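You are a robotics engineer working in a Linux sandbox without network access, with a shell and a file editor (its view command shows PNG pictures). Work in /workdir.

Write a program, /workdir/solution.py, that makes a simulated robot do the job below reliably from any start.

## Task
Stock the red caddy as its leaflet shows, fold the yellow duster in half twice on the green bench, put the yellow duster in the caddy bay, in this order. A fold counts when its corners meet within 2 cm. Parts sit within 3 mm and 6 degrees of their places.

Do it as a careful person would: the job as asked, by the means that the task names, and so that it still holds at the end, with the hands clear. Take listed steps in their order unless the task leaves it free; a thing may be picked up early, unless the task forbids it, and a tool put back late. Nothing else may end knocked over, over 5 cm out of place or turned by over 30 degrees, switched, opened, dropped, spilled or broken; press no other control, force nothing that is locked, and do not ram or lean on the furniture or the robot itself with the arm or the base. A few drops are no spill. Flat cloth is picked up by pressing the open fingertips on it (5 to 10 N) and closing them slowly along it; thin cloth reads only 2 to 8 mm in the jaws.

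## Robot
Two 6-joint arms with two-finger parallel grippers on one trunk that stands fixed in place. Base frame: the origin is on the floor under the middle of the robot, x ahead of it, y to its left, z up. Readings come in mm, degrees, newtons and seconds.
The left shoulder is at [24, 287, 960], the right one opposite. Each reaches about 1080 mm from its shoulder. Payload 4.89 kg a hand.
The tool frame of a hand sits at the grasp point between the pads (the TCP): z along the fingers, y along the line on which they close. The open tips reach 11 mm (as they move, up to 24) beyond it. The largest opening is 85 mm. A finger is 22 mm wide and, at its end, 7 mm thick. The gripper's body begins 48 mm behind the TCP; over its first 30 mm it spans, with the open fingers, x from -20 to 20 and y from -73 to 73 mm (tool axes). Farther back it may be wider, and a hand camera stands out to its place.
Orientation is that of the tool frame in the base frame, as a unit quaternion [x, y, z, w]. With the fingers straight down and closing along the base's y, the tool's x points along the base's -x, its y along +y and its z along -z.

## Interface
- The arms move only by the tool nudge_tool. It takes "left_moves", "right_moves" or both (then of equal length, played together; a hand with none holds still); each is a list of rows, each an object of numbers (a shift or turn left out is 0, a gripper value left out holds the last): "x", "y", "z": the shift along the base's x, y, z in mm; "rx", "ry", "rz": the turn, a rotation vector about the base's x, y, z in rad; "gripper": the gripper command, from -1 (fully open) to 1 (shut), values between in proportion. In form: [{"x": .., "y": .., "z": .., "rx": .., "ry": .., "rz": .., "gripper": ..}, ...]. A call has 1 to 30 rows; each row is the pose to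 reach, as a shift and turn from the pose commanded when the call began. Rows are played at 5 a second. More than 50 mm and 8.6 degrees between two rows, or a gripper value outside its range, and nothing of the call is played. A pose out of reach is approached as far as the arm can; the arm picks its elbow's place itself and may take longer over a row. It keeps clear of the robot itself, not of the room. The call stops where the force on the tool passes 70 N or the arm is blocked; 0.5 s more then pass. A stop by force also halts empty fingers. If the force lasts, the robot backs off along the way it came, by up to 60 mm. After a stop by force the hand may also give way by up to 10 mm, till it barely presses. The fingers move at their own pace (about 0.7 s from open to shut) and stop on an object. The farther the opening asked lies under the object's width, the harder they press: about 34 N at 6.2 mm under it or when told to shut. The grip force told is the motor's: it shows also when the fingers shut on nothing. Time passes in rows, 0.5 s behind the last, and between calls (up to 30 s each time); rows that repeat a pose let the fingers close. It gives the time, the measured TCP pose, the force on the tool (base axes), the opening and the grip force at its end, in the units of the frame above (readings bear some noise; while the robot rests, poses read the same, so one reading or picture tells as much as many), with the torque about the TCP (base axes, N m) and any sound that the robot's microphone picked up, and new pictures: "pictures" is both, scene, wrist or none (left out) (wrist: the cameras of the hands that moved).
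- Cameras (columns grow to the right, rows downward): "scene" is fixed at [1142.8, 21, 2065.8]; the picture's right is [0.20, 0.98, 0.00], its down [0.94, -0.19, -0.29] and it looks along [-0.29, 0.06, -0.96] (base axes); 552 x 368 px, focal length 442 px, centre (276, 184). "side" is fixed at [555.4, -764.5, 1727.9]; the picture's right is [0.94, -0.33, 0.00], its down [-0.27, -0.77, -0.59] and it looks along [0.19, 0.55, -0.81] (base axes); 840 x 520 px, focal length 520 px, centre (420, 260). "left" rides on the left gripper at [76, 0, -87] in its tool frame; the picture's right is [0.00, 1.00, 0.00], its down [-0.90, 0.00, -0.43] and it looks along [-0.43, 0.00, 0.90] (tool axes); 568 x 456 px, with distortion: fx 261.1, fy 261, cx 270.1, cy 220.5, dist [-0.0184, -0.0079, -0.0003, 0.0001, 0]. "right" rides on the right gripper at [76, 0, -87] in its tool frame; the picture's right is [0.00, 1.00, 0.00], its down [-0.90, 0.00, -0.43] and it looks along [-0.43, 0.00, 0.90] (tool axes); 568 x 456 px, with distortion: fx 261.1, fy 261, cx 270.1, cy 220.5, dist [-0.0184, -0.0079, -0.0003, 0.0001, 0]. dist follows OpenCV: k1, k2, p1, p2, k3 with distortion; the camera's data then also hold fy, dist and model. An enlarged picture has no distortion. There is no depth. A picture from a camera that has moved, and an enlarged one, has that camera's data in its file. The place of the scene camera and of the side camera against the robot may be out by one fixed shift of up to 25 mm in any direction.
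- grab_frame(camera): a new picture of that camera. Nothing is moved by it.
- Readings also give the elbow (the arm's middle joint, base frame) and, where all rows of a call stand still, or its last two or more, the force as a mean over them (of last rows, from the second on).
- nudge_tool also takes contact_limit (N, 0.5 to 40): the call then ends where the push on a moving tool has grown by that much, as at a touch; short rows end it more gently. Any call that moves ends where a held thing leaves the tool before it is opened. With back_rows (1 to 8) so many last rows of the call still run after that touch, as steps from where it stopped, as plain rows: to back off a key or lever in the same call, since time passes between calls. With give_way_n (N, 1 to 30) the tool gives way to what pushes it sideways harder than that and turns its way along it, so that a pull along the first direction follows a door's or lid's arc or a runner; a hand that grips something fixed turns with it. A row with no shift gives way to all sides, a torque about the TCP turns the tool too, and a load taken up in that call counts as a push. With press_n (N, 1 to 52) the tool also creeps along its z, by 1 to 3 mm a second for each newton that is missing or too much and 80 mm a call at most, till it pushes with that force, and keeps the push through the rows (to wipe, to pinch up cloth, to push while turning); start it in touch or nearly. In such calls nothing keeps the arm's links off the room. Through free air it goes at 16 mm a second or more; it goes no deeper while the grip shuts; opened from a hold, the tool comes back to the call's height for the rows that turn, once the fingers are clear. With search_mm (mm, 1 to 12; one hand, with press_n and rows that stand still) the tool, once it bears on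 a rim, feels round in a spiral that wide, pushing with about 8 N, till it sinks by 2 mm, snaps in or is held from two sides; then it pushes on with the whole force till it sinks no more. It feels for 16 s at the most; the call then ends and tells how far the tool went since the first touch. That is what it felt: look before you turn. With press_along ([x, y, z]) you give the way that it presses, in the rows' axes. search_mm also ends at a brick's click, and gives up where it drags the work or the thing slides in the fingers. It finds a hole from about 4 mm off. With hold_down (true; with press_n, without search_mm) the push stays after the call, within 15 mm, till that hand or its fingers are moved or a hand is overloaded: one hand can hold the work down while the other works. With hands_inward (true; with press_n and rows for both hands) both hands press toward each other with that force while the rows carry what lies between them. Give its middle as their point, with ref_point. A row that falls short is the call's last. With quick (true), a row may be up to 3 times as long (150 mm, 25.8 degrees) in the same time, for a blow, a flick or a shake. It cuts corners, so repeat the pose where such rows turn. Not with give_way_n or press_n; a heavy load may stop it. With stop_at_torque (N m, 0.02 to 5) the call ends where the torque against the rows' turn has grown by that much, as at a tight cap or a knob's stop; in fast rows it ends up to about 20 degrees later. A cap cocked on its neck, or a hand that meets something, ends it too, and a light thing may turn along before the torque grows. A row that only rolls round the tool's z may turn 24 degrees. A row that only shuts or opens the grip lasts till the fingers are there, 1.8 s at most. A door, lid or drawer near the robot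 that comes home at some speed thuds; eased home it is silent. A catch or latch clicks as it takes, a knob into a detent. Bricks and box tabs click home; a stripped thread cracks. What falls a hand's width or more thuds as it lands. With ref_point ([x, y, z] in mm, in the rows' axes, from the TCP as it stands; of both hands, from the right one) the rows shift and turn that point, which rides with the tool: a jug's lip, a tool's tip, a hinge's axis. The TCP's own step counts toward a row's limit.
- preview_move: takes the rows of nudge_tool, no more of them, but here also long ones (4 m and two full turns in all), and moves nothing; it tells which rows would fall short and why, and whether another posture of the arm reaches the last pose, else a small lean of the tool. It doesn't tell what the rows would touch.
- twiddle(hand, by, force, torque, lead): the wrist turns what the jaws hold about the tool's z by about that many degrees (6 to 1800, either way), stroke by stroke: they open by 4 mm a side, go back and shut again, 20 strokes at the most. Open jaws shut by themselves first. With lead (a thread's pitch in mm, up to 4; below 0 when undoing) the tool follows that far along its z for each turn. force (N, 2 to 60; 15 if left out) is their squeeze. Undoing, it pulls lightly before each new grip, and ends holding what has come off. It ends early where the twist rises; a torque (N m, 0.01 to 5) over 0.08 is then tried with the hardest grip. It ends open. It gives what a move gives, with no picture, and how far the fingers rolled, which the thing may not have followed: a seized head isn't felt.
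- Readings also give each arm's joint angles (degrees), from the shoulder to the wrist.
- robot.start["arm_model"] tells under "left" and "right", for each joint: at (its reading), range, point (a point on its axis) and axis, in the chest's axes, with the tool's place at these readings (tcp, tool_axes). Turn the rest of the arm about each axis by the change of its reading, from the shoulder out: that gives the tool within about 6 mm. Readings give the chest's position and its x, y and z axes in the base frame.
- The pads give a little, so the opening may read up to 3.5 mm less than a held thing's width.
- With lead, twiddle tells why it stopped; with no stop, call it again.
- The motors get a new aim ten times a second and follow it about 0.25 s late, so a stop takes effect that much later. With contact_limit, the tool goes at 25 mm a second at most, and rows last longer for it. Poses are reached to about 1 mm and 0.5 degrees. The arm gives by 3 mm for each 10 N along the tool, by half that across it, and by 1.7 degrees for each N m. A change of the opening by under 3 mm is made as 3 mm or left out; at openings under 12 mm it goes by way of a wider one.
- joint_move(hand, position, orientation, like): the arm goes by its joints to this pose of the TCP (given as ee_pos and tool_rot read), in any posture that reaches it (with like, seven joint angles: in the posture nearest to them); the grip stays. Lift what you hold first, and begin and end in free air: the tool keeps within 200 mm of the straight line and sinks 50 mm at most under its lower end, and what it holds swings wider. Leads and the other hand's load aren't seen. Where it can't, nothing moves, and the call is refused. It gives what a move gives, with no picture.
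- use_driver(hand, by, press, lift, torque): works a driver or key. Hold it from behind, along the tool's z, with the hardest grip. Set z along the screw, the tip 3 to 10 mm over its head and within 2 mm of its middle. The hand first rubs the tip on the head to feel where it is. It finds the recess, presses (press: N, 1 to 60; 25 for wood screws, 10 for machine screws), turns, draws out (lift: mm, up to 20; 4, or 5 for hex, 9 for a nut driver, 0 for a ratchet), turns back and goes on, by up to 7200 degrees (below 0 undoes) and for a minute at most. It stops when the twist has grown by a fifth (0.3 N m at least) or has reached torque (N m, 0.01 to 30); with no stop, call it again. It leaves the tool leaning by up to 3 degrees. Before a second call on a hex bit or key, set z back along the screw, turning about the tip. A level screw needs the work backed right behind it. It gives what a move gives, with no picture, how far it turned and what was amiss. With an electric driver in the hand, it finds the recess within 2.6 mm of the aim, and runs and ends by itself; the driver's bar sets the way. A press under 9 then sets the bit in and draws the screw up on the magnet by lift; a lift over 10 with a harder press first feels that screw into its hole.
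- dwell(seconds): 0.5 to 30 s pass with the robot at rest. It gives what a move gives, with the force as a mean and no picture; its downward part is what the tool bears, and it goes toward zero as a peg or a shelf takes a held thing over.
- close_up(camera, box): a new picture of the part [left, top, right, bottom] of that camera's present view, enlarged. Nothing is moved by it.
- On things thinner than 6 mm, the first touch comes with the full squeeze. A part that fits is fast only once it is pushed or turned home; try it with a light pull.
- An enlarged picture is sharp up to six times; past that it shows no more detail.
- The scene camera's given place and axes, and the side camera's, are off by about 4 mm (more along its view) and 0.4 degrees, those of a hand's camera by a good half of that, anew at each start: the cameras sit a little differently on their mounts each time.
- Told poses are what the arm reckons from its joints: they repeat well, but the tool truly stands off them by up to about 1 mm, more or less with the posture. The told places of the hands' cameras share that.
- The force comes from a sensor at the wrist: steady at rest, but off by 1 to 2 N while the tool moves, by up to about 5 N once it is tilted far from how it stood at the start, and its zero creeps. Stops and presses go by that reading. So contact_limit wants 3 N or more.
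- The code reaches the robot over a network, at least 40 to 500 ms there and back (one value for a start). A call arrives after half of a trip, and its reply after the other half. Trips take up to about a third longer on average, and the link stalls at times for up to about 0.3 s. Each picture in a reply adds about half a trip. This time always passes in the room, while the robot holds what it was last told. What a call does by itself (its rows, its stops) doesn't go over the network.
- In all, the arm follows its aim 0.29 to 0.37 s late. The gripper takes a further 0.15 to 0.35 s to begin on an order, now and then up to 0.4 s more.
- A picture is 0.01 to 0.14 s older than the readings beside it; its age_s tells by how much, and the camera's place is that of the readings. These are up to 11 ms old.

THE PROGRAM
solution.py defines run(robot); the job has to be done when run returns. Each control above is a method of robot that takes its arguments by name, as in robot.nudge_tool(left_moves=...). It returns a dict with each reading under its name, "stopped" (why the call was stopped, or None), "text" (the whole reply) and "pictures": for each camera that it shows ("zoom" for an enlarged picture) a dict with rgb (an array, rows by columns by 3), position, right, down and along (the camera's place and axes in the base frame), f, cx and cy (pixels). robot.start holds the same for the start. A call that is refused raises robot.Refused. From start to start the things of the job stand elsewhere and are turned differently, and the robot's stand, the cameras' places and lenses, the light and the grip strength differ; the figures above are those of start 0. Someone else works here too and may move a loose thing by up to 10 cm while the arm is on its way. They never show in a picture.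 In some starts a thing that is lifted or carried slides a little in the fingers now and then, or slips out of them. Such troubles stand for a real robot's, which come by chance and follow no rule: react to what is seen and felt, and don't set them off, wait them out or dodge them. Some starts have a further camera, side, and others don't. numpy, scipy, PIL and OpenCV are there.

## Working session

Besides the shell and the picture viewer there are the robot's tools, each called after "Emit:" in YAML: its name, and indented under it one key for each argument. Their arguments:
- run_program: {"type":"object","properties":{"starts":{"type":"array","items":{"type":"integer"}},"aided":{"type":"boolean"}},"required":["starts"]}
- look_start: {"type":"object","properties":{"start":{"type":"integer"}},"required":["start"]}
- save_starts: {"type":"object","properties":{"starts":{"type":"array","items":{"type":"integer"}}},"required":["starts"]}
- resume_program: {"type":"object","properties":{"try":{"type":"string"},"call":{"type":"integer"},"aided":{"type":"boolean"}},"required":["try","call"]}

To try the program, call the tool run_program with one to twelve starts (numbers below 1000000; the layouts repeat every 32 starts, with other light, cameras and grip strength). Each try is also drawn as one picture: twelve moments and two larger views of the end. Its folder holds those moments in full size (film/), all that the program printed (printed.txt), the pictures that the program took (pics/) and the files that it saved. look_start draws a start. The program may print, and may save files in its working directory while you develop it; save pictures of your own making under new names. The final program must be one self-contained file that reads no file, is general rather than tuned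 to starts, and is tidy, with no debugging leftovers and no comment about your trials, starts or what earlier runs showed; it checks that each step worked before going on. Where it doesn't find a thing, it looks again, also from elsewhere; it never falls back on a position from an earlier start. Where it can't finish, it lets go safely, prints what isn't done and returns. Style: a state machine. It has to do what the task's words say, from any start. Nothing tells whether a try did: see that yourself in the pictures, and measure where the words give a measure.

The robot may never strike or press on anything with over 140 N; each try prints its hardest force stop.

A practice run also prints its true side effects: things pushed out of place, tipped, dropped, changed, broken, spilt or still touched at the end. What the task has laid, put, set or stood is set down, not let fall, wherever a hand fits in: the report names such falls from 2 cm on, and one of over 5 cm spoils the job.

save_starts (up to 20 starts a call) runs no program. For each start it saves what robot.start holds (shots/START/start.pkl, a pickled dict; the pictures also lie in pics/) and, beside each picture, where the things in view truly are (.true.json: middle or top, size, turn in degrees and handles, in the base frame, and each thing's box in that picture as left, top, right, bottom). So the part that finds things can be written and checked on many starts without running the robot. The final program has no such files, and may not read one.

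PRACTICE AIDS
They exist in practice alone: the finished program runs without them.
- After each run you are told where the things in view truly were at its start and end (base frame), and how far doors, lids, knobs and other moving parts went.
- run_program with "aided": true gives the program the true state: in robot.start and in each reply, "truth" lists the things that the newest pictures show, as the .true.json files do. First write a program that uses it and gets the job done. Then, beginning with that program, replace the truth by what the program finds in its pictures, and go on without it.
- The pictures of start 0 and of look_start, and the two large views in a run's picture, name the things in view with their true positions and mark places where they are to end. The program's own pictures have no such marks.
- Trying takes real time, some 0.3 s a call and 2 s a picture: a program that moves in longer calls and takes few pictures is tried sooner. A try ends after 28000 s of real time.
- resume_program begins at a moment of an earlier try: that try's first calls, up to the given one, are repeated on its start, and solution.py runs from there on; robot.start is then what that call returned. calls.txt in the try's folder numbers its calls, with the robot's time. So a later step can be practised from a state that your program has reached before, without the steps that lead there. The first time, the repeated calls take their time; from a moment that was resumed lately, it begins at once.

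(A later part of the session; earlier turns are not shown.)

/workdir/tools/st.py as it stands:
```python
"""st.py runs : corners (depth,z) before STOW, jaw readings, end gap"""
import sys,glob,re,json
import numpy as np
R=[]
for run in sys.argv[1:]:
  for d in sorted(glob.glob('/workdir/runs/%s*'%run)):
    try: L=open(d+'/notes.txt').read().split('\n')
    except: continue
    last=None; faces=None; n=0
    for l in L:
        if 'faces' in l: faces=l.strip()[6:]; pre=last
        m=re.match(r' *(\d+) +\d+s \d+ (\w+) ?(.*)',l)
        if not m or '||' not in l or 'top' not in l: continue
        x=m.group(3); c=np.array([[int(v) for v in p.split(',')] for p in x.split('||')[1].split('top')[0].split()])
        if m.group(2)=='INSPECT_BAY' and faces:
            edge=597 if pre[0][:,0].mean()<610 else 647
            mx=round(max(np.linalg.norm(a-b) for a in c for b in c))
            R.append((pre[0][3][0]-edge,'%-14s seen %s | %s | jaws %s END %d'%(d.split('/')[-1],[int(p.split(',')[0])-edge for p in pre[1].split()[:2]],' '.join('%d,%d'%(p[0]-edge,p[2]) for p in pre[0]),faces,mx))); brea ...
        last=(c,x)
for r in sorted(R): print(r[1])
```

Emit:
run_program:
  starts: [96,97,98,99,100,101,102,103,104,105]
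  aided: true

```text
start 96: the program ran to its end; ended at 450 s after 193 calls; force stops 0; side effects: none; picture: runs/055_start96/film.png
truly, at the start (base frame, mm): oil dropper middle [701.0, -442.0, 791.0], turned 124.0 degrees; thread locker middle [804.0, -12.0, 775.0], turned -23.0 degrees; grease pot middle [663.0, -286.0, 767.0], turned -109.0 degrees; sealant stick middle [640.0, -454.0, 777.0], turned 31.0 degrees; leak tester middle [668.0, -77.0, 787.0], turned -7.0 degrees; graphite puffer middle [640.0, -187.0, 778.0], turned 154.0 degrees; yellow duster middle [830.0, 210.0, 742.0], its own corners [[649.0, 292.0, 741.0], [727.0, 45.0, 741.0], [1013.0, 111.0, 741.0], [927.0, 394.0, 741.0]], 94% lying open; green bench top [946.0, 60.0, 740.0], turned -90.0 degrees; caddy bay top [823.0, -240.0, 744.0], turned -90.0 degrees; red caddy middle [856.0, -240.0, 753.0], turned -90.0 degrees
truly, at the end (base frame, mm): oil dropper middle [965.0, -117.0, 795.0], turned -12.0 degrees; thread locker middle [966.0, -161.0, 779.0], turned 17.0 degrees; grease pot middle [966.0, -211.0, 771.0], turned 123.0 degrees; sealant stick middle [966.0, -263.0, 781.0], turned 167.0 degrees; leak tester middle [965.0, -313.0, 791.0], turned -142.0 degrees; graphite puffer middle [965.0, -365.0, 782.0], turned 51.0 degrees; yellow duster middle [826.0, -243.0, 750.0], its own corners [[762.0, -170.0, 746.0], [763.0, -168.0, 749.0], [762.0, -172.0, 752.0], [760.0, -173.0, 745.0]], 26% lying open; green bench top [946.0, 60.0, 740.0], turned -90.0 degrees; caddy bay top [823.0, -240.0, 744.0], turned -90.0 degrees
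The job is done.

start 97: the program ran to its end; ended at 716 s after 274 calls; force stops 0; side effects: none; picture: runs/055_start97/film.png
truly, at the start (base frame, mm): oil dropper middle [651.0, -362.0, 791.0], turned 179.0 degrees; thread locker middle [700.0, -504.0, 775.0], turned -95.0 degrees; grease pot middle [637.0, -297.0, 767.0], turned 36.0 degrees; sealant stick middle [646.0, -193.0, 777.0], turned -109.0 degrees; leak tester middle [667.0, -126.0, 787.0], turned -121.0 degrees; graphite puffer middle [781.0, -60.0, 778.0], turned 75.0 degrees; yellow duster middle [806.0, 171.0, 742.0], its own corners [[628.0, 260.0, 741.0], [697.0, 10.0, 741.0], [986.0, 66.0, 741.0], [909.0, 351.0, 741.0]], 94% lying open; green bench top [946.0, 10.0, 740.0], turned -90.0 degrees; caddy bay top [823.0, -290.0, 744.0], turned -90.0 degrees; red caddy middle [856.0, -290.0, 753.0], turned -90.0 degrees
truly, at the end (base frame, mm): oil dropper middle [963.0, -168.0, 795.0], turned 66.0 degrees; thread locker middle [963.0, -212.0, 779.0], turned 177.0 degrees; grease pot middle [963.0, -261.0, 771.0], turned -92.0 degrees; sealant stick middle [963.0, -314.0, 781.0], turned -53.0 degrees; leak tester middle [962.0, -363.0, 791.0], turned 100.0 degrees; graphite puffer middle [963.0, -415.0, 782.0], turned 17.0 degrees; yellow duster middle [818.0, -248.0, 749.0], its own corners [[744.0, -184.0, 747.0], [754.0, -174.0, 748.0], [752.0, -178.0, 750.0], [742.0, -184.0, 745.0]], 27% lying open; green bench top [946.0, 10.0, 740.0], turned -90.0 degrees; caddy bay top [822.0, -291.0, 744.0], turned -90.0 degrees
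CARRY: stopped in row 8 (right hand): the held thing left the tool; the commanded pose is now the measured one
CARRY: stopped in row 5 (right hand): the held thing left the tool; the commanded pose is now the measured one
LOWER: the graphite puffer did not go down to its place
The job is done.

start 98: the program ran to its end; ended at 578 s after 222 calls; force stops 0; side effects: none; picture: runs/055_start98/film.png
truly, at the start (base frame, mm): oil dropper middle [720.0, -308.0, 791.0], turned -61.0 degrees; thread locker middle [712.0, -116.0, 775.0], turned -91.0 degrees; grease pot middle [700.0, -196.0, 767.0], turned 133.0 degrees; sealant stick middle [733.0, -505.0, 777.0], turned 154.0 degrees; leak tester middle [870.0, -1.0, 787.0], turned -119.0 degrees; graphite puffer middle [718.0, -51.0, 778.0], turned 112.0 degrees; yellow duster middle [850.0, 214.0, 742.0], its own corners [[687.0, 328.0, 741.0], [719.0, 71.0, 741.0], [1013.0, 84.0, 741.0], [978.0, 378.0, 741.0]], 94% lying open; green bench top [996.0, 60.0, 740.0], turned -90.0 degrees; caddy bay top [873.0, -240.0, 744.0], turned -90.0 degrees; red caddy middle [906.0, -240.0, 753.0], turned -90.0 degrees
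truly, at the end (base frame, mm): oil dropper middle [1014.0, -116.0, 795.0], turned 147.0 degrees; thread locker middle [1014.0, -161.0, 779.0], turned -76.0 degrees; grease pot middle [1013.0, -210.0, 771.0], turned -7.0 degrees; sealant stick middle [1014.0, -262.0, 781.0], turned -81.0 degrees; leak tester middle [1014.0, -312.0, 791.0], turned -46.0 degrees; graphite puffer middle [1015.0, -365.0, 782.0], turned -15.0 degrees; yellow duster middle [871.0, -199.0, 749.0], its own corners [[806.0, -128.0, 748.0], [806.0, -125.0, 763.0], [806.0, -129.0, 764.0], [803.0, -131.0, 746.0]], 27% lying open; green bench top [996.0, 60.0, 740.0], turned -90.0 degrees; caddy bay top [872.0, -240.0, 744.0], turned -90.0 degrees
CARRY: stopped in row 13 (right hand): the held thing left the tool; the commanded pose is now the measured one
The job is done.

start 99: the program ran to its end; ended at 505 s after 193 calls; force stops 0; side effects: none; picture: runs/055_start99/film.png
truly, at the start (base frame, mm): oil dropper middle [745.0, -437.0, 791.0], turned 178.0 degrees; thread locker middle [623.0, -202.0, 775.0], turned 165.0 degrees; grease pot middle [823.0, -419.0, 767.0], turned 32.0 degrees; sealant stick middle [644.0, -258.0, 777.0], turned -150.0 degrees; leak tester middle [686.0, 4.0, 787.0], turned -146.0 degrees; graphite puffer middle [644.0, -84.0, 778.0], turned 92.0 degrees; yellow duster middle [808.0, 284.0, 742.0], its own corners [[701.0, 452.0, 741.0], [632.0, 202.0, 741.0], [908.0, 101.0, 741.0], [990.0, 386.0, 741.0]], 94% lying open; green bench top [946.0, 110.0, 740.0], turned -90.0 degrees; caddy bay top [823.0, -190.0, 744.0], turned -90.0 degrees; red caddy middle [856.0, -190.0, 753.0], turned -90.0 degrees
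truly, at the end (base frame, mm): oil dropper middle [965.0, -67.0, 795.0], turned 50.0 degrees; thread locker middle [965.0, -110.0, 779.0], turned 23.0 degrees; grease pot middle [965.0, -161.0, 771.0], turned -94.0 degrees; sealant stick middle [966.0, -213.0, 781.0], turned 114.0 degrees; leak tester middle [965.0, -263.0, 791.0], turned 70.0 degrees; graphite puffer middle [965.0, -316.0, 782.0], turned -28.0 degrees; yellow duster middle [826.0, -195.0, 750.0], its own corners [[761.0, -125.0, 747.0], [762.0, -119.0, 750.0], [760.0, -124.0, 751.0], [760.0, -126.0, 745.0]], 26% lying open; green bench top [946.0, 110.0, 740.0], turned -90.0 degrees; caddy bay top [824.0, -190.0, 744.0], turned -90.0 degrees
The job is done.

start 100: the program ran to its end; ended at 453 s after 186 calls; force stops 0; side effects: none; picture: runs/055_start100/film.png
truly, at the start (base frame, mm): oil dropper middle [673.0, -289.0, 791.0], turned 71.0 degrees; thread locker middle [796.0, -369.0, 775.0], turned -170.0 degrees; grease pot middle [704.0, -138.0, 767.0], turned -17.0 degrees; sealant stick middle [854.0, 1.0, 777.0], turned 85.0 degrees; leak tester middle [703.0, 3.0, 787.0], turned -143.0 degrees; graphite puffer middle [725.0, -66.0, 778.0], turned 83.0 degrees; yellow duster middle [851.0, 280.0, 742.0], its own corners [[742.0, 446.0, 741.0], [676.0, 196.0, 741.0], [954.0, 98.0, 741.0], [1031.0, 384.0, 741.0]], 94% lying open; green bench top [996.0, 110.0, 740.0], turned -90.0 degrees; caddy bay top [873.0, -190.0, 744.0], turned -90.0 degrees
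truly, at the end (base frame, mm): oil dropper middle [1015.0, -67.0, 795.0], turned -74.0 degrees; thread locker middle [1015.0, -111.0, 779.0], turned 118.0 degrees; grease pot middle [1014.0, -161.0, 771.0], turned 8.0 degrees; sealant stick middle [1015.0, -213.0, 781.0], turned 116.0 degrees; leak tester middle [1015.0, -263.0, 791.0], turned 138.0 degrees; graphite puffer middle [1015.0, -315.0, 782.0], turned -37.0 degrees; yellow duster middle [877.0, -180.0, 750.0], its own corners [[814.0, -109.0, 746.0], [814.0, -104.0, 748.0], [811.0, -110.0, 750.0], [816.0, -110.0, 745.0]], 25% lying open; green bench top [996.0, 110.0, 740.0], turned -90.0 degrees; caddy bay top [873.0, -190.0, 744.0], turned -90.0 degrees
The job is done.

start 101: the program ran to its end; ended at 613 s after 255 calls; force stops 0; side effects: none; picture: runs/055_start101/film.png
truly, at the start (base frame, mm): oil dropper middle [749.0, -392.0, 791.0], turned -178.0 degrees; thread locker middle [720.0, 49.0, 775.0], turned 45.0 degrees; grease pot middle [648.0, -108.0, 767.0], turned 66.0 degrees; sealant stick middle [665.0, -302.0, 777.0], turned 109.0 degrees; leak tester middle [657.0, 36.0, 787.0], turned -143.0 degrees; graphite puffer middle [830.0, 49.0, 778.0], turned 88.0 degrees; yellow duster middle [832.0, 316.0, 742.0], its own corners [[655.0, 407.0, 741.0], [721.0, 157.0, 741.0], [1011.0, 209.0, 741.0], [937.0, 495.0, 741.0]], 94% lying open; green bench top [946.0, 160.0, 740.0], turned -90.0 degrees; caddy bay top [823.0, -140.0, 744.0], turned -90.0 degrees; red caddy middle [856.0, -140.0, 753.0], turned -90.0 degrees
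truly, at the end (base frame, mm): oil dropper middle [964.0, -17.0, 795.0], turned 47.0 degrees; thread locker middle [965.0, -61.0, 779.0], turned -35.0 degrees; grease pot middle [964.0, -110.0, 771.0], turned 26.0 degrees; sealant stick middle [965.0, -163.0, 781.0], turned 13.0 degrees; leak tester middle [964.0, -213.0, 791.0], turned 73.0 degrees; graphite puffer middle [965.0, -265.0, 782.0], turned 120.0 degrees; yellow duster middle [826.0, -142.0, 750.0], its own corners [[761.0, -71.0, 747.0], [760.0, -68.0, 749.0], [757.0, -74.0, 750.0], [760.0, -72.0, 745.0]], 26% lying open; green bench top [946.0, 160.0, 740.0], turned -90.0 degrees; caddy bay top [823.0, -140.0, 744.0], turned -90.0 degrees
CARRY: stopped in row 19 (right hand): the held thing left the tool; the commanded pose is now the measured one
CARRY: the grease pot has slipped
The job is done.

start 102: the program ran to its end; ended at 527 s after 197 calls; force stops 0; side effects: none; picture: runs/055_start102/film.png
truly, at the start (base frame, mm): oil dropper middle [774.0, -410.0, 791.0], turned 138.0 degrees; thread locker middle [624.0, -311.0, 775.0], turned -6.0 degrees; grease pot middle [644.0, -390.0, 767.0], turned -153.0 degrees; sealant stick middle [649.0, -188.0, 777.0], turned -80.0 degrees; leak tester middle [663.0, -128.0, 787.0], turned -118.0 degrees; graphite puffer middle [645.0, -11.0, 778.0], turned 109.0 degrees; yellow duster middle [830.0, 257.0, 742.0], its own corners [[687.0, 395.0, 741.0], [678.0, 136.0, 741.0], [970.0, 103.0, 741.0], [983.0, 398.0, 741.0]], 94% lying open; green bench top [946.0, 110.0, 740.0], turned -90.0 degrees; caddy bay top [823.0, -190.0, 744.0], turned -90.0 degrees
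truly, at the end (base frame, mm): oil dropper middle [965.0, -66.0, 795.0], turned 2.0 degrees; thread locker middle [965.0, -111.0, 779.0], turned -110.0 degrees; grease pot middle [966.0, -160.0, 771.0], turned 87.0 degrees; sealant stick middle [966.0, -213.0, 781.0], turned -32.0 degrees; leak tester middle [965.0, -263.0, 791.0], turned 106.0 degrees; graphite puffer middle [965.0, -314.0, 782.0], turned -19.0 degrees; yellow duster middle [824.0, -192.0, 749.0], its own corners [[757.0, -119.0, 746.0], [758.0, -120.0, 752.0], [757.0, -123.0, 753.0], [757.0, -121.0, 745.0]], 25% lying open; green bench top [946.0, 110.0, 740.0], turned -90.0 degrees; caddy bay top [823.0, -190.0, 744.0], turned -90.0 degrees
The job is done.

start 103: the program ran to its end; ended at 506 s after 188 calls; force stops 0; side effects: none; picture: runs/055_start103/film.png
truly, at the start (base frame, mm): oil dropper middle [682.0, -394.0, 791.0], turned 53.0 degrees; thread locker middle [803.0, -400.0, 775.0], turned -12.0 degrees; grease pot middle [644.0, -156.0, 767.0], turned -156.0 degrees; sealant stick middle [668.0, -246.0, 777.0], turned -62.0 degrees; leak tester middle [710.0, 5.0, 787.0], turned -36.0 degrees; graphite puffer middle [632.0, -39.0, 778.0], turned 117.0 degrees; yellow duster middle [828.0, 277.0, 742.0], its own corners [[671.0, 399.0, 741.0], [690.0, 140.0, 741.0], [984.0, 139.0, 741.0], [964.0, 434.0, 741.0]], 94% lying open; green bench top [946.0, 110.0, 740.0], turned -90.0 degrees; caddy bay top [823.0, -190.0, 744.0], turned -90.0 degrees; red caddy middle [856.0, -190.0, 753.0], turned -90.0 degrees
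truly, at the end (base frame, mm): oil dropper middle [964.0, -67.0, 795.0], turned -86.0 degrees; thread locker middle [965.0, -111.0, 779.0], turned -91.0 degrees; grease pot middle [966.0, -161.0, 771.0], turned 60.0 degrees; sealant stick middle [965.0, -212.0, 781.0], turned -158.0 degrees; leak tester middle [965.0, -263.0, 791.0], turned -20.0 degrees; graphite puffer middle [965.0, -315.0, 782.0], turned -11.0 degrees; yellow duster middle [828.0, -192.0, 750.0], its own corners [[760.0, -120.0, 747.0], [763.0, -119.0, 749.0], [764.0, -124.0, 752.0], [762.0, -121.0, 745.0]], 26% lying open; green bench top [946.0, 110.0, 740.0], turned -90.0 degrees; caddy bay top [823.0, -190.0, 744.0], turned -90.0 degrees
The job is done.

start 104: the program ran to its end; ended at 526 s after 189 calls; force stops 0; side effects: none; picture: runs/055_start104/film.png
truly, at the start (base frame, mm): oil dropper middle [656.0, -161.0, 791.0], turned 121.0 degrees; thread locker middle [698.0, -36.0, 775.0], turned 41.0 degrees; grease pot middle [687.0, -467.0, 767.0], turned -90.0 degrees; sealant stick middle [767.0, -35.0, 777.0], turned 159.0 degrees; leak tester middle [640.0, -67.0, 787.0], turned -16.0 degrees; graphite puffer middle [661.0, -322.0, 778.0], turned 147.0 degrees; yellow duster middle [822.0, 217.0, 742.0], its own corners [[636.0, 288.0, 741.0], [729.0, 46.0, 741.0], [1011.0, 130.0, 741.0], [907.0, 407.0, 741.0]], 94% lying open; green bench top [946.0, 60.0, 740.0], turned -90.0 degrees; caddy bay top [823.0, -240.0, 744.0], turned -90.0 degrees; red caddy middle [856.0, -240.0, 753.0], turned -90.0 degrees
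truly, at the end (base frame, mm): oil dropper middle [966.0, -116.0, 795.0], turned -39.0 degrees; thread locker middle [965.0, -160.0, 779.0], turned -71.0 degrees; grease pot middle [965.0, -210.0, 771.0], turned 158.0 degrees; sealant stick middle [965.0, -263.0, 781.0], turned -153.0 degrees; leak tester middle [965.0, -313.0, 791.0], turned -160.0 degrees; graphite puffer middle [965.0, -364.0, 782.0], turned 52.0 degrees; yellow duster middle [827.0, -242.0, 749.0], its own corners [[758.0, -170.0, 747.0], [762.0, -169.0, 753.0], [762.0, -172.0, 755.0], [758.0, -172.0, 745.0]], 26% lying open; green bench top [946.0, 60.0, 740.0], turned -90.0 degrees; caddy bay top [823.0, -240.0, 744.0], turned -90.0 degrees
The job is done.

start 105: the program ran to its end; ended at 475 s after 188 calls; force stops 0; side effects: none; picture: runs/055_start105/film.png
truly, at the start (base frame, mm): oil dropper middle [663.0, -163.0, 791.0], turned -117.0 degrees; thread locker middle [701.0, 5.0, 775.0], turned -47.0 degrees; grease pot middle [683.0, -392.0, 767.0], turned 40.0 degrees; sealant stick middle [630.0, -218.0, 777.0], turned 84.0 degrees; leak tester middle [667.0, -97.0, 787.0], turned -88.0 degrees; graphite puffer middle [864.0, 41.0, 778.0], turned -63.0 degrees; yellow duster middle [856.0, 213.0, 742.0], its own corners [[704.0, 341.0, 741.0], [713.0, 82.0, 741.0], [1007.0, 69.0, 741.0], [998.0, 365.0, 741.0]], 93% lying open; green bench top [946.0, 110.0, 740.0], turned -90.0 degrees; caddy bay top [823.0, -190.0, 744.0], turned -90.0 degrees
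truly, at the end (base frame, mm): oil dropper middle [965.0, -66.0, 795.0], turned -125.0 degrees; thread locker middle [964.0, -111.0, 779.0], turned -144.0 degrees; grease pot middle [965.0, -161.0, 771.0], turned -80.0 degrees; sealant stick middle [965.0, -213.0, 781.0], turned -17.0 degrees; leak tester middle [964.0, -263.0, 791.0], turned 136.0 degrees; graphite puffer middle [965.0, -315.0, 782.0], turned -30.0 degrees; yellow duster middle [822.0, -195.0, 747.0], its own corners [[740.0, -134.0, 746.0], [751.0, -125.0, 751.0], [750.0, -135.0, 754.0], [743.0, -132.0, 746.0]], 27% lying open; green bench top [946.0, 110.0, 740.0], turned -90.0 degrees; caddy bay top [823.0, -190.0, 744.0], turned -90.0 degrees
The job is done.
```

```bash
cd /workdir; python3 tools/cl.py 055; python3 tools/st.py 055; python3 tools/sum.py 055 | cut -c1-320
```

```text
 96 F1 1,-7 6,-7 a a | F2 0,0 3,-1 1,-2 <8> a a a | c3 -13 | END 2,3 3,5 2,1 <7>
 97 !! stopped in row 8 (right hand): the held !! stopped in row 5 (right hand): the held !! the graphite puffer did not go down to  F1 0,-8 5,-10 a a | F2 -2,1 8,-6 5,-3 <12> a a a | c3 -17 | END 2,0 12,10 10,6 <16>
 98 !! stopped in row 13 (right hand): the hel !!ow [ 872.6 -239.8    0.1] F1 2,-6 5,-7 a a | F2 1,3 6,0 2,-1 <8> a a a | c3 -12 | END 3,3 3,6 3,2 <18>
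 99 F1 0,-8 4,-8 a a | F2 0,0 6,0 2,3 <8> a a a | c3 -13 | END 1,1 2,7 0,2 <9>
100 F1 -1,-5 4,-10 a a | F2 -1,2 5,2 -1,5 <9> a a | c3 -9 | END -2,1 -2,6 -5,0 <7>
101 !! stopped in row 19 (right hand): the hel !! the grease pot has slipped F1 -1,-7 5,-9 a a | F2 0,1 4,2 -2,4 <9> a a a | c3 -13 | END 1,1 0,4 -3,-2 <7>
102 F1 1,-7 5,-8 a a | F2 1,1 1,0 -1,0 <8> a a a | c3 -13 | END 0,2 1,1 0,-2 <8>
103 F1 0,-7 5,-7 a a | F2 0,3 1,0 -4,1 <9> a a a | c3 -11 | END -2,1 1,2 2,-3 <8>
104 F1 1,-7 5,-9 a a | F2 0,2 2,-2 0,-1 <7> a a | c3 -13 | END 0,2 4,3 4,0 <11>
105 F1 -1,-6 5,-9 a a | F2 -2,4 4,-3 -6,-1 <11> a a a | c3 -15 | END -3,-2 8,7 7,-3 <15>
055_start97    seen [-15, -17] | -19,-7 -15,3 -18,5 -17,-8 | jaws [4.4, 4.8] END 16
055_start105   seen [-12, -15] | -18,-4 -13,6 -15,9 -15,-3 | jaws [5.9, 4.4] END 15
055_start101   seen [-16, -14] | -15,-1 -16,6 -19,8 -13,-2 | jaws [4.8, 6.4] END 7
055_start102   seen [-13, -16] | -15,-2 -14,7 -14,9 -13,-4 | jaws [4.3, 6.8] END 8
055_start104   seen [-12, -14] | -15,-2 -11,7 -13,8 -13,-3 | jaws [4.8, 6.7] END 11
055_start96    seen [-11, -12] | -14,0 -14,7 -13,9 -13,-2 | jaws [5.8, 6.8] END 7
055_start99    seen [-12, -15] | -13,1 -13,6 -16,8 -13,-1 | jaws [4.1, 5.2] END 9
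055_start98    seen [-11, -16] | -15,1 -11,7 -12,9 -12,-1 | jaws [3.9, 4.7] END 18
055_start103   seen [-11, -14] | -15,1 -12,7 -12,9 -11,0 | jaws [4.4, 5.3] END 8
055_start100   seen [-11, -16] | -12,2 -12,6 -15,8 -9,1 | jaws [4.0, 4.4] END 7
055_start96 F1<9 10> a a F2<8> a a a END<7>
055_start97 search[    stop 139.2 ['press] !! r 8 (right hand): the held thing left the tool NEAR(graph err [-0.5 -0.5 -0.5] tilt 90 axis [0.87, 0) !! r 5 (right hand): the held thing left the tool NEAR(graph err [-1.4 1.3 -0.7] tilt 90 axis [-0.79, 0) search[    stop 428.7 ['press] !! the graphite puffer did not go do
055_start98 search[    stop 166.9 ['press] search[it sank and bears agai] !! r 13 (right hand): the held thing left the too NEAR(leak err [ 0.8 0. -0.2] tilt 90 axis [-0.0, -1.0) !!ow [ 872.6 -239.8    0.1] F1<7 10> a a F2<8> a a a END<18>
055_start99 search[it sank and bears agai] F1<9 10> a a F2<8> a a a END<9>
055_start100 F1<6 11> a a F2<9> a a END<7>
055_start101 !! r 19 (right hand): the held thing left the too NEAR(greas err [ 0.1 -0.7 -1.2] tilt 89 axis [0.81, 0) !! the grease pot has slipped NEAR(greas err [-1.6 0. -1.1] tilt 89 axis [-0.85, 0.) F1<8 11> a a F2<9> a a a END<7>
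055_start102 F1<8 11> a a F2<8> a a a END<8>
055_start103 search[it sank and bears agai] F1<8 9> a a F2<9> a a a END<8>
055_start104 search[it sank and bears agai] F1<9 11> a a F2<7> a a END<11>
055_start105 search[    stop 199.9 ['press] F1<8 11> a a F2<11> a a a END<15>
```

```bash
cd /workdir && wc -l src/*.py && cat src/75_fold.py
```

```text
  203 src/10_base.py
  254 src/20_arm.py
  175 src/30_plan.py
  204 src/40_view.py
  184 src/45_bottles.py
   77 src/50_cloth.py
   54 src/60_place.py
   27 src/65_states.py
  312 src/70_stock.py
  294 src/75_fold.py
   64 src/80_job.py
 1848 total


# ---------------------------------------------------------------- the states that fold and stow the duster

PINCH_OPENING, PINCH_FORCE = 42.0, 7.0
SHOVE_FORCE, SHOVE_INSET = 8.0, 78.0
PINCH_INSET = (16.0, 13.0)  # from the hem that is lifted, and from the side hems
WIDE_HOLD, NARROW_HOLD = 269.0, 114.0
LAYING_HEADING = -84.0
OVERHANG = 15.0  # over the bench's edge: enough to take hold of, too little to droop
TIP_CLEARANCE, FACE_LEAN = 2.0, -60.0


class Folding:
    """Folds the duster sideways, then away from the robot, and lays it in the bay.

    Open, it is pinched up by two corners. Folded, it is pushed over the bench's edge
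    and taken there by its faces, so that all layers are held.
    """

    def __init__(self, place):
        self.place, self.rig = place, place.rig
        self.sheet = self.last_place = None
        self.loose_corner = None  # the heading, from its middle, of the corner where the hems meet
        self.folds, self.shoves, self.flat_length, self.stowed = 0, 0, 0.0, False

    # ---- helpers

    def carry(self, hems, width, steps=1, **options):
        self.rig.reach(hem_paths(hems, width, steps), **options)

    def holds(self, side):
        return 0.8 < self.rig.opening(side) < 15

    def check_hold(self):
        for side in SIDES:
            if not self.holds(side):
                raise Setback(f"the {side} hand does not hold the duster")

    def shut_on_cloth(self, goals=None, **options):
        """Close both jaws in even steps, and go on if cloth that shifts between them halts the call."""
        for _ in range(3):
            here = {side: self.rig.pose(side) for side in SIDES}
            opening = max(map(self.rig.opening, SIDES))
            shares = [*np.linspace(0, 1, int(opening / 4.5) + 1)[1:], 1, 1]
            if not self.rig.play({side: [(blend(here[side], (goals or here)[side], share), (1 - share) * opening)
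                                         for share in shares] for side in SIDES}, **options):
                break
        self.check_hold()

    def corner(self, side, guess, direction, radius):
        found = find_corner(self.place.look(side), guess, unit(direction), radius)
        if found is None:
            raise Setback(f"the {side} hand's camera does not show the duster's corner")
        return found

    def look_at_sheet(self, target, distance, height=CLOTH_HEIGHT):
        """The duster as the left hand sees it from above; the hand follows until all of it shows."""
        for heading in (100, 100, 60, 140):
            view = self.place.look_from("left", target, distance, heading, 15)
            points, shown = yellow_outline([view], target, 420.0, 1.5, height)
            if len(points) < 150:
                return None
            if shown.all():
                return Sheet(points)
            target, distance = above(points.mean(axis=0), 0.0), max(distance, 420.0)
        return None

    def shove(self, start, goal, angle):
        """Press the open left hand on the duster, turn it by the angle and take it to the goal."""
        rig, opening = self.rig, 80.0
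        first = 180.0 - angle / 2

        def pressing(point, heading, height):
            return tips_at(above(point, height), tool_axes(toward(heading), 0), opening)

        self.place.go_alone("left", pressing(start, first, 60.0), opening)
        rig.reach({"left": [pressing(start, first, 18.0)]})
        rig.grip(["left"], [opening] * 7, press_n=SHOVE_FORCE)
        height = rig.pose("left").pos[2] - tip_reach(opening) - BENCH_Z
        if height > 12:
            raise Setback("the fingertips did not come down on the duster")
        path = [pressing(start, first + share * angle, height) for share in (0.5, 1.0)]
        rig.move({"left": path + [pressing(goal, first + angle, height)]}, pace=8.0, rest=1, press_n=SHOVE_FORCE)
        self.place.rise(["left"], 60.0)

    def take_by_faces(self):
        """Shut both hands on the hem that stands out over the edge; gives the place between them.

        The lower fingertips first rise under the hem, so that drooping layers are lifted, not crumpled.
        """
        bench, rig, opening = self.place.bench, self.rig, 56.0
        hold = bench.at_depth((self.sheet.near_left + self.sheet.near_right) / 2, -TIP_CLEARANCE)
        sin, cos = np.sin(np.radians(-FACE_LEAN)), np.cos(np.radians(-FACE_LEAN))
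        shortfall = tip_reach(0) - tip_reach(opening)

        def hem(back, height, lean):
            return Hem(hold - back * bench.inward, bench.heading, height, lean)

        def lower_tips(back, height):
            return hem(back - shortfall * sin - opening / 2 * cos, height - shortfall * cos + opening / 2 * sin,
                       FACE_LEAN)

        rig.travel(holding(hem(20, 100, -30), NARROW_HOLD), SAFE_Z, opening)
        self.carry([hem(25, 50, -35), hem(55, 45, FACE_LEAN), lower_tips(72, -24)], NARROW_HOLD)
        self.carry([lower_tips(4, -24)], NARROW_HOLD, pace=20.0, rest=1)
        self.carry([lower_tips(4, -1)], NARROW_HOLD, pace=4.0, rest=1)
        self.shut_on_cloth(holding(hem(0, 3, FACE_LEAN), NARROW_HOLD))
        return hold

    def go_on_from(self, sheet):
        """The next state, by where the duster lies and how often it looks folded."""
        self.sheet, self.last_place = sheet, sheet.middle
        if self.place.caddy.covers(sheet.middle):
            return State.INSPECT_BAY
        folds = sheet.folds()
        partly_over_edge = self.folds > 0 and self.place.bench.depth(sheet.corners).min() < 5
        if partly_over_edge and (folds is None or folds > self.folds):
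            folds = self.folds
        if folds is None:
            raise Setback("the duster does not lie flat and square")
        self.folds = folds
        return State.PINCH_CORNERS if folds == 0 else State.ALIGN

    # ---- states

    def search_duster(self):
        caddy = self.place.caddy
        points, _ = yellow_outline(self.place.overview(), caddy.to_base([0, 300, 0]), 600.0, 4.0)
        targets = [points.mean(axis=0)] if len(points) > 60 else []
        for target in targets + list(caddy.to_base([[0, 400, 0], [0, 650, 0], [0, 150, 0]])):
            sheet = self.look_at_sheet(target, 420.0)
            if sheet:
                return self.go_on_from(sheet)
        raise Setback("the duster is not to be seen")

    def measure_duster(self):
        sheet = self.look_at_sheet(self.last_place, 420.0 - 50 * self.folds)
        if not sheet:
            raise Setback("the duster is not where it was left")
        return self.go_on_from(sheet)

    def pinch_corners(self):
        sheet, rig = self.sheet, self.rig
        ahead = level(sheet.far_left + sheet.far_right - sheet.near_left - sheet.near_right)
        outward = {"left": left_of(ahead), "right": -left_of(ahead)}
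        corners = {"left": sheet.near_left, "right": sheet.near_right}
        hems = {"left": level(sheet.far_left - sheet.near_left), "right": level(sheet.far_right - sheet.near_right)}

        def over(side, height):
            spot = corners[side] + PINCH_INSET[0] * hems[side] - PINCH_INSET[1] * outward[side]
            return leaned(side, above(spot, height), tool_axes(outward[side], 0), ahead)

        rig.travel({side: over(side, 70.0) for side in SIDES}, SAFE_Z, PINCH_OPENING)
        for side in SIDES:
            seen = find_corner(self.place.look(side), corners[side], unit(outward[side] - ahead), 45.0)
            if seen is None or span(seen, corners[side]) > 12:
                raise Setback("the duster has moved")
            corners[side] = seen
        rig.reach({side: [over(side, 40.0), over(side, 16.0)] for side in SIDES})
        rig.grip(SIDES, [PINCH_OPENING] * 7, press_n=PINCH_FORCE, press_along=DOWN)
        self.shut_on_cloth(press_n=PINCH_FORCE, press_along=DOWN)
        return State.FOLD_SIDEWAYS

    def fold_sideways(self):
        """Hang the duster up, lay half of it down toward the caddy and bring the held hem back."""
        place, rig, bench = self.place, self.rig, self.place.bench
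        left, right = (rig.pose(side).pos + tip_reach(0) * rig.pose(side).rot[:, 2] for side in SIDES)
        start, heading = above((left + right) / 2, 0.0), heading_of(left_of(right - left))
        beside = max(place.caddy.to_base([0, CADDY_HALF_WIDTH, 0])[1] + 35, 80.0) + FOLDED_SIZE
        free = bench.at_depth(np.array([0.0, beside, BENCH_Z]), DUSTER_SIZE / 2 + 18)
        laying = bench.heading + LAYING_HEADING
        ends = [free + sign * DUSTER_SIZE / 2 * left_of(toward(laying)) for sign in (1, -1)]

        def hem(distance, height):
            return Hem(free + distance * toward(laying), laying, height, 0.0)

        self.carry([Hem(start, heading, 25.0, 0.0)], span(left, right), pace=12.0)
        self.carry([Hem(start, heading, 50.0, 0.0)], WIDE_HOLD, pace=12.0)
        self.check_hold()
        self.carry([Hem(start, heading, 50.0, 0.0), Hem(start + 60 * toward(heading), heading, 290.0, 0.0),
                    hem(0, 290.0)], WIDE_HOLD, 4, pace=25.0, rest=4)
        self.check_hold()
        self.last_place = free + FOLDED_SIZE / 2 * toward(laying)
        self.carry([hem(0, 290.0), hem(15, 258.0), hem(152, 120.0)], WIDE_HOLD, 3, pace=15.0)
        for leg in (((125, 120.0), (88, 98.0), (52, 52.0)), ((23, 14.0),)):
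            side_way = left_of(toward(laying))
            ends = [self.corner(side, end, sign * side_way - toward(laying), 80.0)
                    for side, end, sign in zip(SIDES, ends, (1, -1))]
            free, laying = (ends[0] + ends[1]) / 2, heading_of(left_of(ends[1] - ends[0]))
            self.check_hold()
            self.carry([hem(*place_on_leg) for place_on_leg in leg], WIDE_HOLD, pace=12.0)
        rig.grip(SIDES, [10, 20, 30, 40, 40])
        place.rise(SIDES, 80.0)
        self.folds = 1
        return State.MEASURE_DUSTER

    def align(self):
        """Turn and push the folded duster until the hem to be held stands out over the bench's edge."""
        sheet, bench = self.sheet, self.place.bench
        angle = (bench.heading - sheet.heading + 45) % 90 - 45
        if self.folds == 1:
            angle += 90 * (sheet.width > sheet.length)
        elif self.loose_corner is not None:
            angle += 90 * round(((bench.heading + 135 - self.loose_corner - angle + 180) % 360 - 180) / 90)
        spin = turn(UP, angle)
        turned = (sheet.corners - sheet.middle) @ spin.T
        near_hem = turned[np.argsort(turned @ bench.inward)[:2]].mean(axis=0)
        half_length = np.linalg.norm(near_hem)
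        if bench.depth(sheet.corners).min() > 5:
            self.flat_length = 2 * half_length
        drooping = max(self.flat_length - 2 * half_length - 5, 0.0)
        overhang = drooping - bench.depth(sheet.middle + near_hem)
        leeway = self.shoves / 2
        if abs(angle) < 3 + leeway and abs(overhang - OVERHANG) < 2 + leeway:
            self.shoves = 0
            return State.FOLD_AWAY if self.folds == 1 else State.STOW
        spot = sheet.middle + (near_hem + SHOVE_INSET * bench.inward) @ spin
        goal = bench.at_depth(spot, SHOVE_INSET + drooping - OVERHANG)
        self.shove(spot, goal, angle)
        self.shoves += 1
        self.last_place = goal + (half_length - SHOVE_INSET) * bench.inward
        if self.loose_corner is not None:
            self.loose_corner += angle
        return State.MEASURE_DUSTER

    def fold_away(self):
        """Take the near hem over to the far one."""
        sheet, bench, rig = self.sheet, self.place.bench, self.rig
        hold = self.take_by_faces()
        grip_depth = (hold - sheet.near_left) @ bench.inward
        far_hem = hold + sheet.far_left - sheet.near_left
        far_corner = sheet.far_left - 105 * bench.inward
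        self.loose_corner = bench.heading + 45

        def hem(place, distance, height, lean):
            return Hem(place + distance * bench.inward, bench.heading, height, lean)

        self.carry([hem(hold, 0, 3, FACE_LEAN), hem(hold, -10, 60, -45), hem(hold, -60, 110, -25),
                    hem(hold, -5, 150, -10)], NARROW_HOLD, 3, pace=15.0)
        for leg in (((-150, 145, -5), (-95, 115, 0), (-60, 66, 5)), ((-9 - grip_depth, 20, 12),)):
            self.check_hold()
            far_corner = self.corner("left", far_corner, bench.inward + bench.left, 70.0)
            far_hem = bench.at_depth(far_hem, bench.depth(far_corner))
            self.carry([hem(far_hem, *place) for place in leg], NARROW_HOLD, pace=12.0)
        rig.grip(SIDES, [12, 20, 30, 30])
        self.carry([hem(far_hem, 10 - grip_depth, 24, 10)], NARROW_HOLD, pace=8.0)
        self.place.rise(SIDES, 80.0)
        self.folds, self.last_place = 2, far_hem - FOLDED_SIZE / 2 * bench.inward
        return State.MEASURE_DUSTER

    def stow(self):
        """Carry the duster to the bay, let its far hem touch the floor and lay it down backward."""
        place, bench, caddy = self.place, self.place.bench, self.place.caddy
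        hanging = FOLDED_SIZE - OVERHANG + TIP_CLEARANCE

        def in_bay(distance, height, lean=-40.0):
            return Hem(caddy.to_base([distance, leftward, 0]), caddy.place[2], height, lean)

        for leftward in (0, 15, 30, 45):  # as near to the bay's middle as the left arm reaches
            if posture("left", holding(in_bay(58, hanging + 20), NARROW_HOLD)["left"]).stretch < 785:
                break
        hold = self.take_by_faces()
        self.carry([Hem(hold, bench.heading, 3.0, FACE_LEAN), Hem(hold, bench.heading, 60.0, -45.0),
                    Hem(hold + 40 * bench.inward, bench.heading, hanging + 70, -40.0),
                    in_bay(-30, hanging + 70), in_bay(58, hanging + 20)], NARROW_HOLD, 3, pace=20.0, rest=3)
        self.check_hold()
        self.carry([in_bay(58, hanging + 20), in_bay(40, hanging - 15), in_bay(-20, 55.0), in_bay(-45, 24.0)],
                   NARROW_HOLD, 3, pace=12.0)
        self.rig.grip(SIDES, [12, 20, 20])
        self.carry([in_bay(-50, 24.0, -5.0), in_bay(-68, 36.0, -5.0)], NARROW_HOLD, 2, pace=6.0)
        self.carry([in_bay(-68, 170.0, -20.0)], NARROW_HOLD)
        self.last_place = in_bay(0, 0).middle
        return State.INSPECT_BAY

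    def inspect_bay(self):
        caddy = self.place.caddy
        sheet = self.look_at_sheet(self.last_place, 320.0, FLOOR_HEIGHT + CLOTH_HEIGHT)
        if not sheet or np.any(np.abs(caddy.to_local(sheet.outline)[:, :2]) > np.add(BAY_HALF, 4)):
            raise Setback("the duster is not in the bay")
        self.stowed, self.folds = True, sheet.folds() or 0
        return State.FINISH

    def drop_cloth(self):
        """Lower what the hands hold of the duster, open them and draw them up."""
        rig = self.rig
        if any(map(self.holds, SIDES)):
            drop = min(lowest_point(rig.pose(side), 40.0) - self.place.caddy.ground(rig.pose(side).pos)
                       for side in SIDES) - 25
            if drop > 0:
                rig.move({side: [shifted(rig.pose(side), -drop * UP)] for side in SIDES}, pace=20.0, contact_limit=6)
        rig.grip(SIDES, [20, 40, 40, 40])
        self.place.rise(SIDES, 80.0)
        return State.MEASURE_DUSTER
```

```bash
cd /workdir && cat mk tools/res.py tools/st.py && ls exp runs | tail -80
```

```text
#!/bin/bash
cd /workdir; cat src/[1-8]*.py "$@" > solution.py
"""res.py run_start:STATE[:n] ... -> writes exp/resume.py, prints the calls to resume at"""
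import sys
out='\nRESUME={\n'
for a in sys.argv[1:]:
    run,name,*n=a.split(':'); d='/workdir/runs/'+run
    rows=[l.rstrip('\n').split('\t') for l in open(d+'/states.txt')]; r=[r for r in rows if r[0]==name][int(n[0]) if n else 0]
    calls=[l.split() for l in open(d+'/calls.txt')]; c=min(calls,key=lambda c:abs(float(c[1])-float(r[1])))
    print(run,'call',c[0],c[1],r[1]); out+='(%s,%r):(%r,%s),\n'%(r[1],run,name,r[2])
open('/workdir/exp/resume.py','w').write(out+'}\n')
"""st.py runs : corners (depth,z) before STOW, jaw readings, end gap"""
import sys,glob,re,json
import numpy as np
R=[]
for run in sys.argv[1:]:
  for d in sorted(glob.glob('/workdir/runs/%s*'%run)):
    try: L=open(d+'/notes.txt').read().split('\n')
    except: continue
    last=None; faces=None; n=0
    for l in L:
        if 'faces' in l: faces=l.strip()[6:]; pre=last
        m=re.match(r' *(\d+) +\d+s \d+ (\w+) ?(.*)',l)
        if not m or '||' not in l or 'top' not in l: continue
        x=m.group(3); c=np.array([[int(v) for v in p.split(',')] for p in x.split('||')[1].split('top')[0].split()])
        if m.group(2)=='INSPECT_BAY' and faces:
            edge=597 if pre[0][:,0].mean()<610 else 647
            mx=round(max(np.linalg.norm(a-b) for a in c for b in c))
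            R.append((pre[0][3][0]-edge,'%-14s seen %s | %s | jaws %s END %d'%(d.split('/')[-1],[int(p.split(',')[0])-edge for p in pre[1].split()[:2]],' '.join('%d,%d'%(p[0]-edge,p[2]) for p in pre[0]),faces,mx))); break
        last=(c,x)
for r in sorted(R): print(r[1])
038_start52
038_start53
039_start48
040_start48
041_start0
041_start1
041_start2
041_start4
042_start10
042_start11
042_start5
042_start7
042_start8
042_start9
043_start10
043_start12
043_start13
043_start14
043_start5
043_start9
044_start15
044_start16
044_start17
044_start18
044_start19
044_start20
044_start5
044_start9
045_start19
045_start20
045_start21
045_start3
045_start34
045_start36
045_start40
045_start6
046_start37
046_start41
046_start45
046_start48
046_start49
046_start51
046_start66
046_start68
047_start45
047_start64
047_start65
047_start67
047_start70
047_start71
047_start72
047_start74
047_start75
047_start76
048_start45
049_start45
050_start69
050_start77
050_start78
050_start79
050_start80
050_start81
050_start82
050_start83
050_start84
050_start85
051_start84
052_start79
053_start77
054_start79
055_start100
055_start101
055_start102
055_start103
055_start104
055_start105
055_start96
055_start97
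055_start98
055_start99
```

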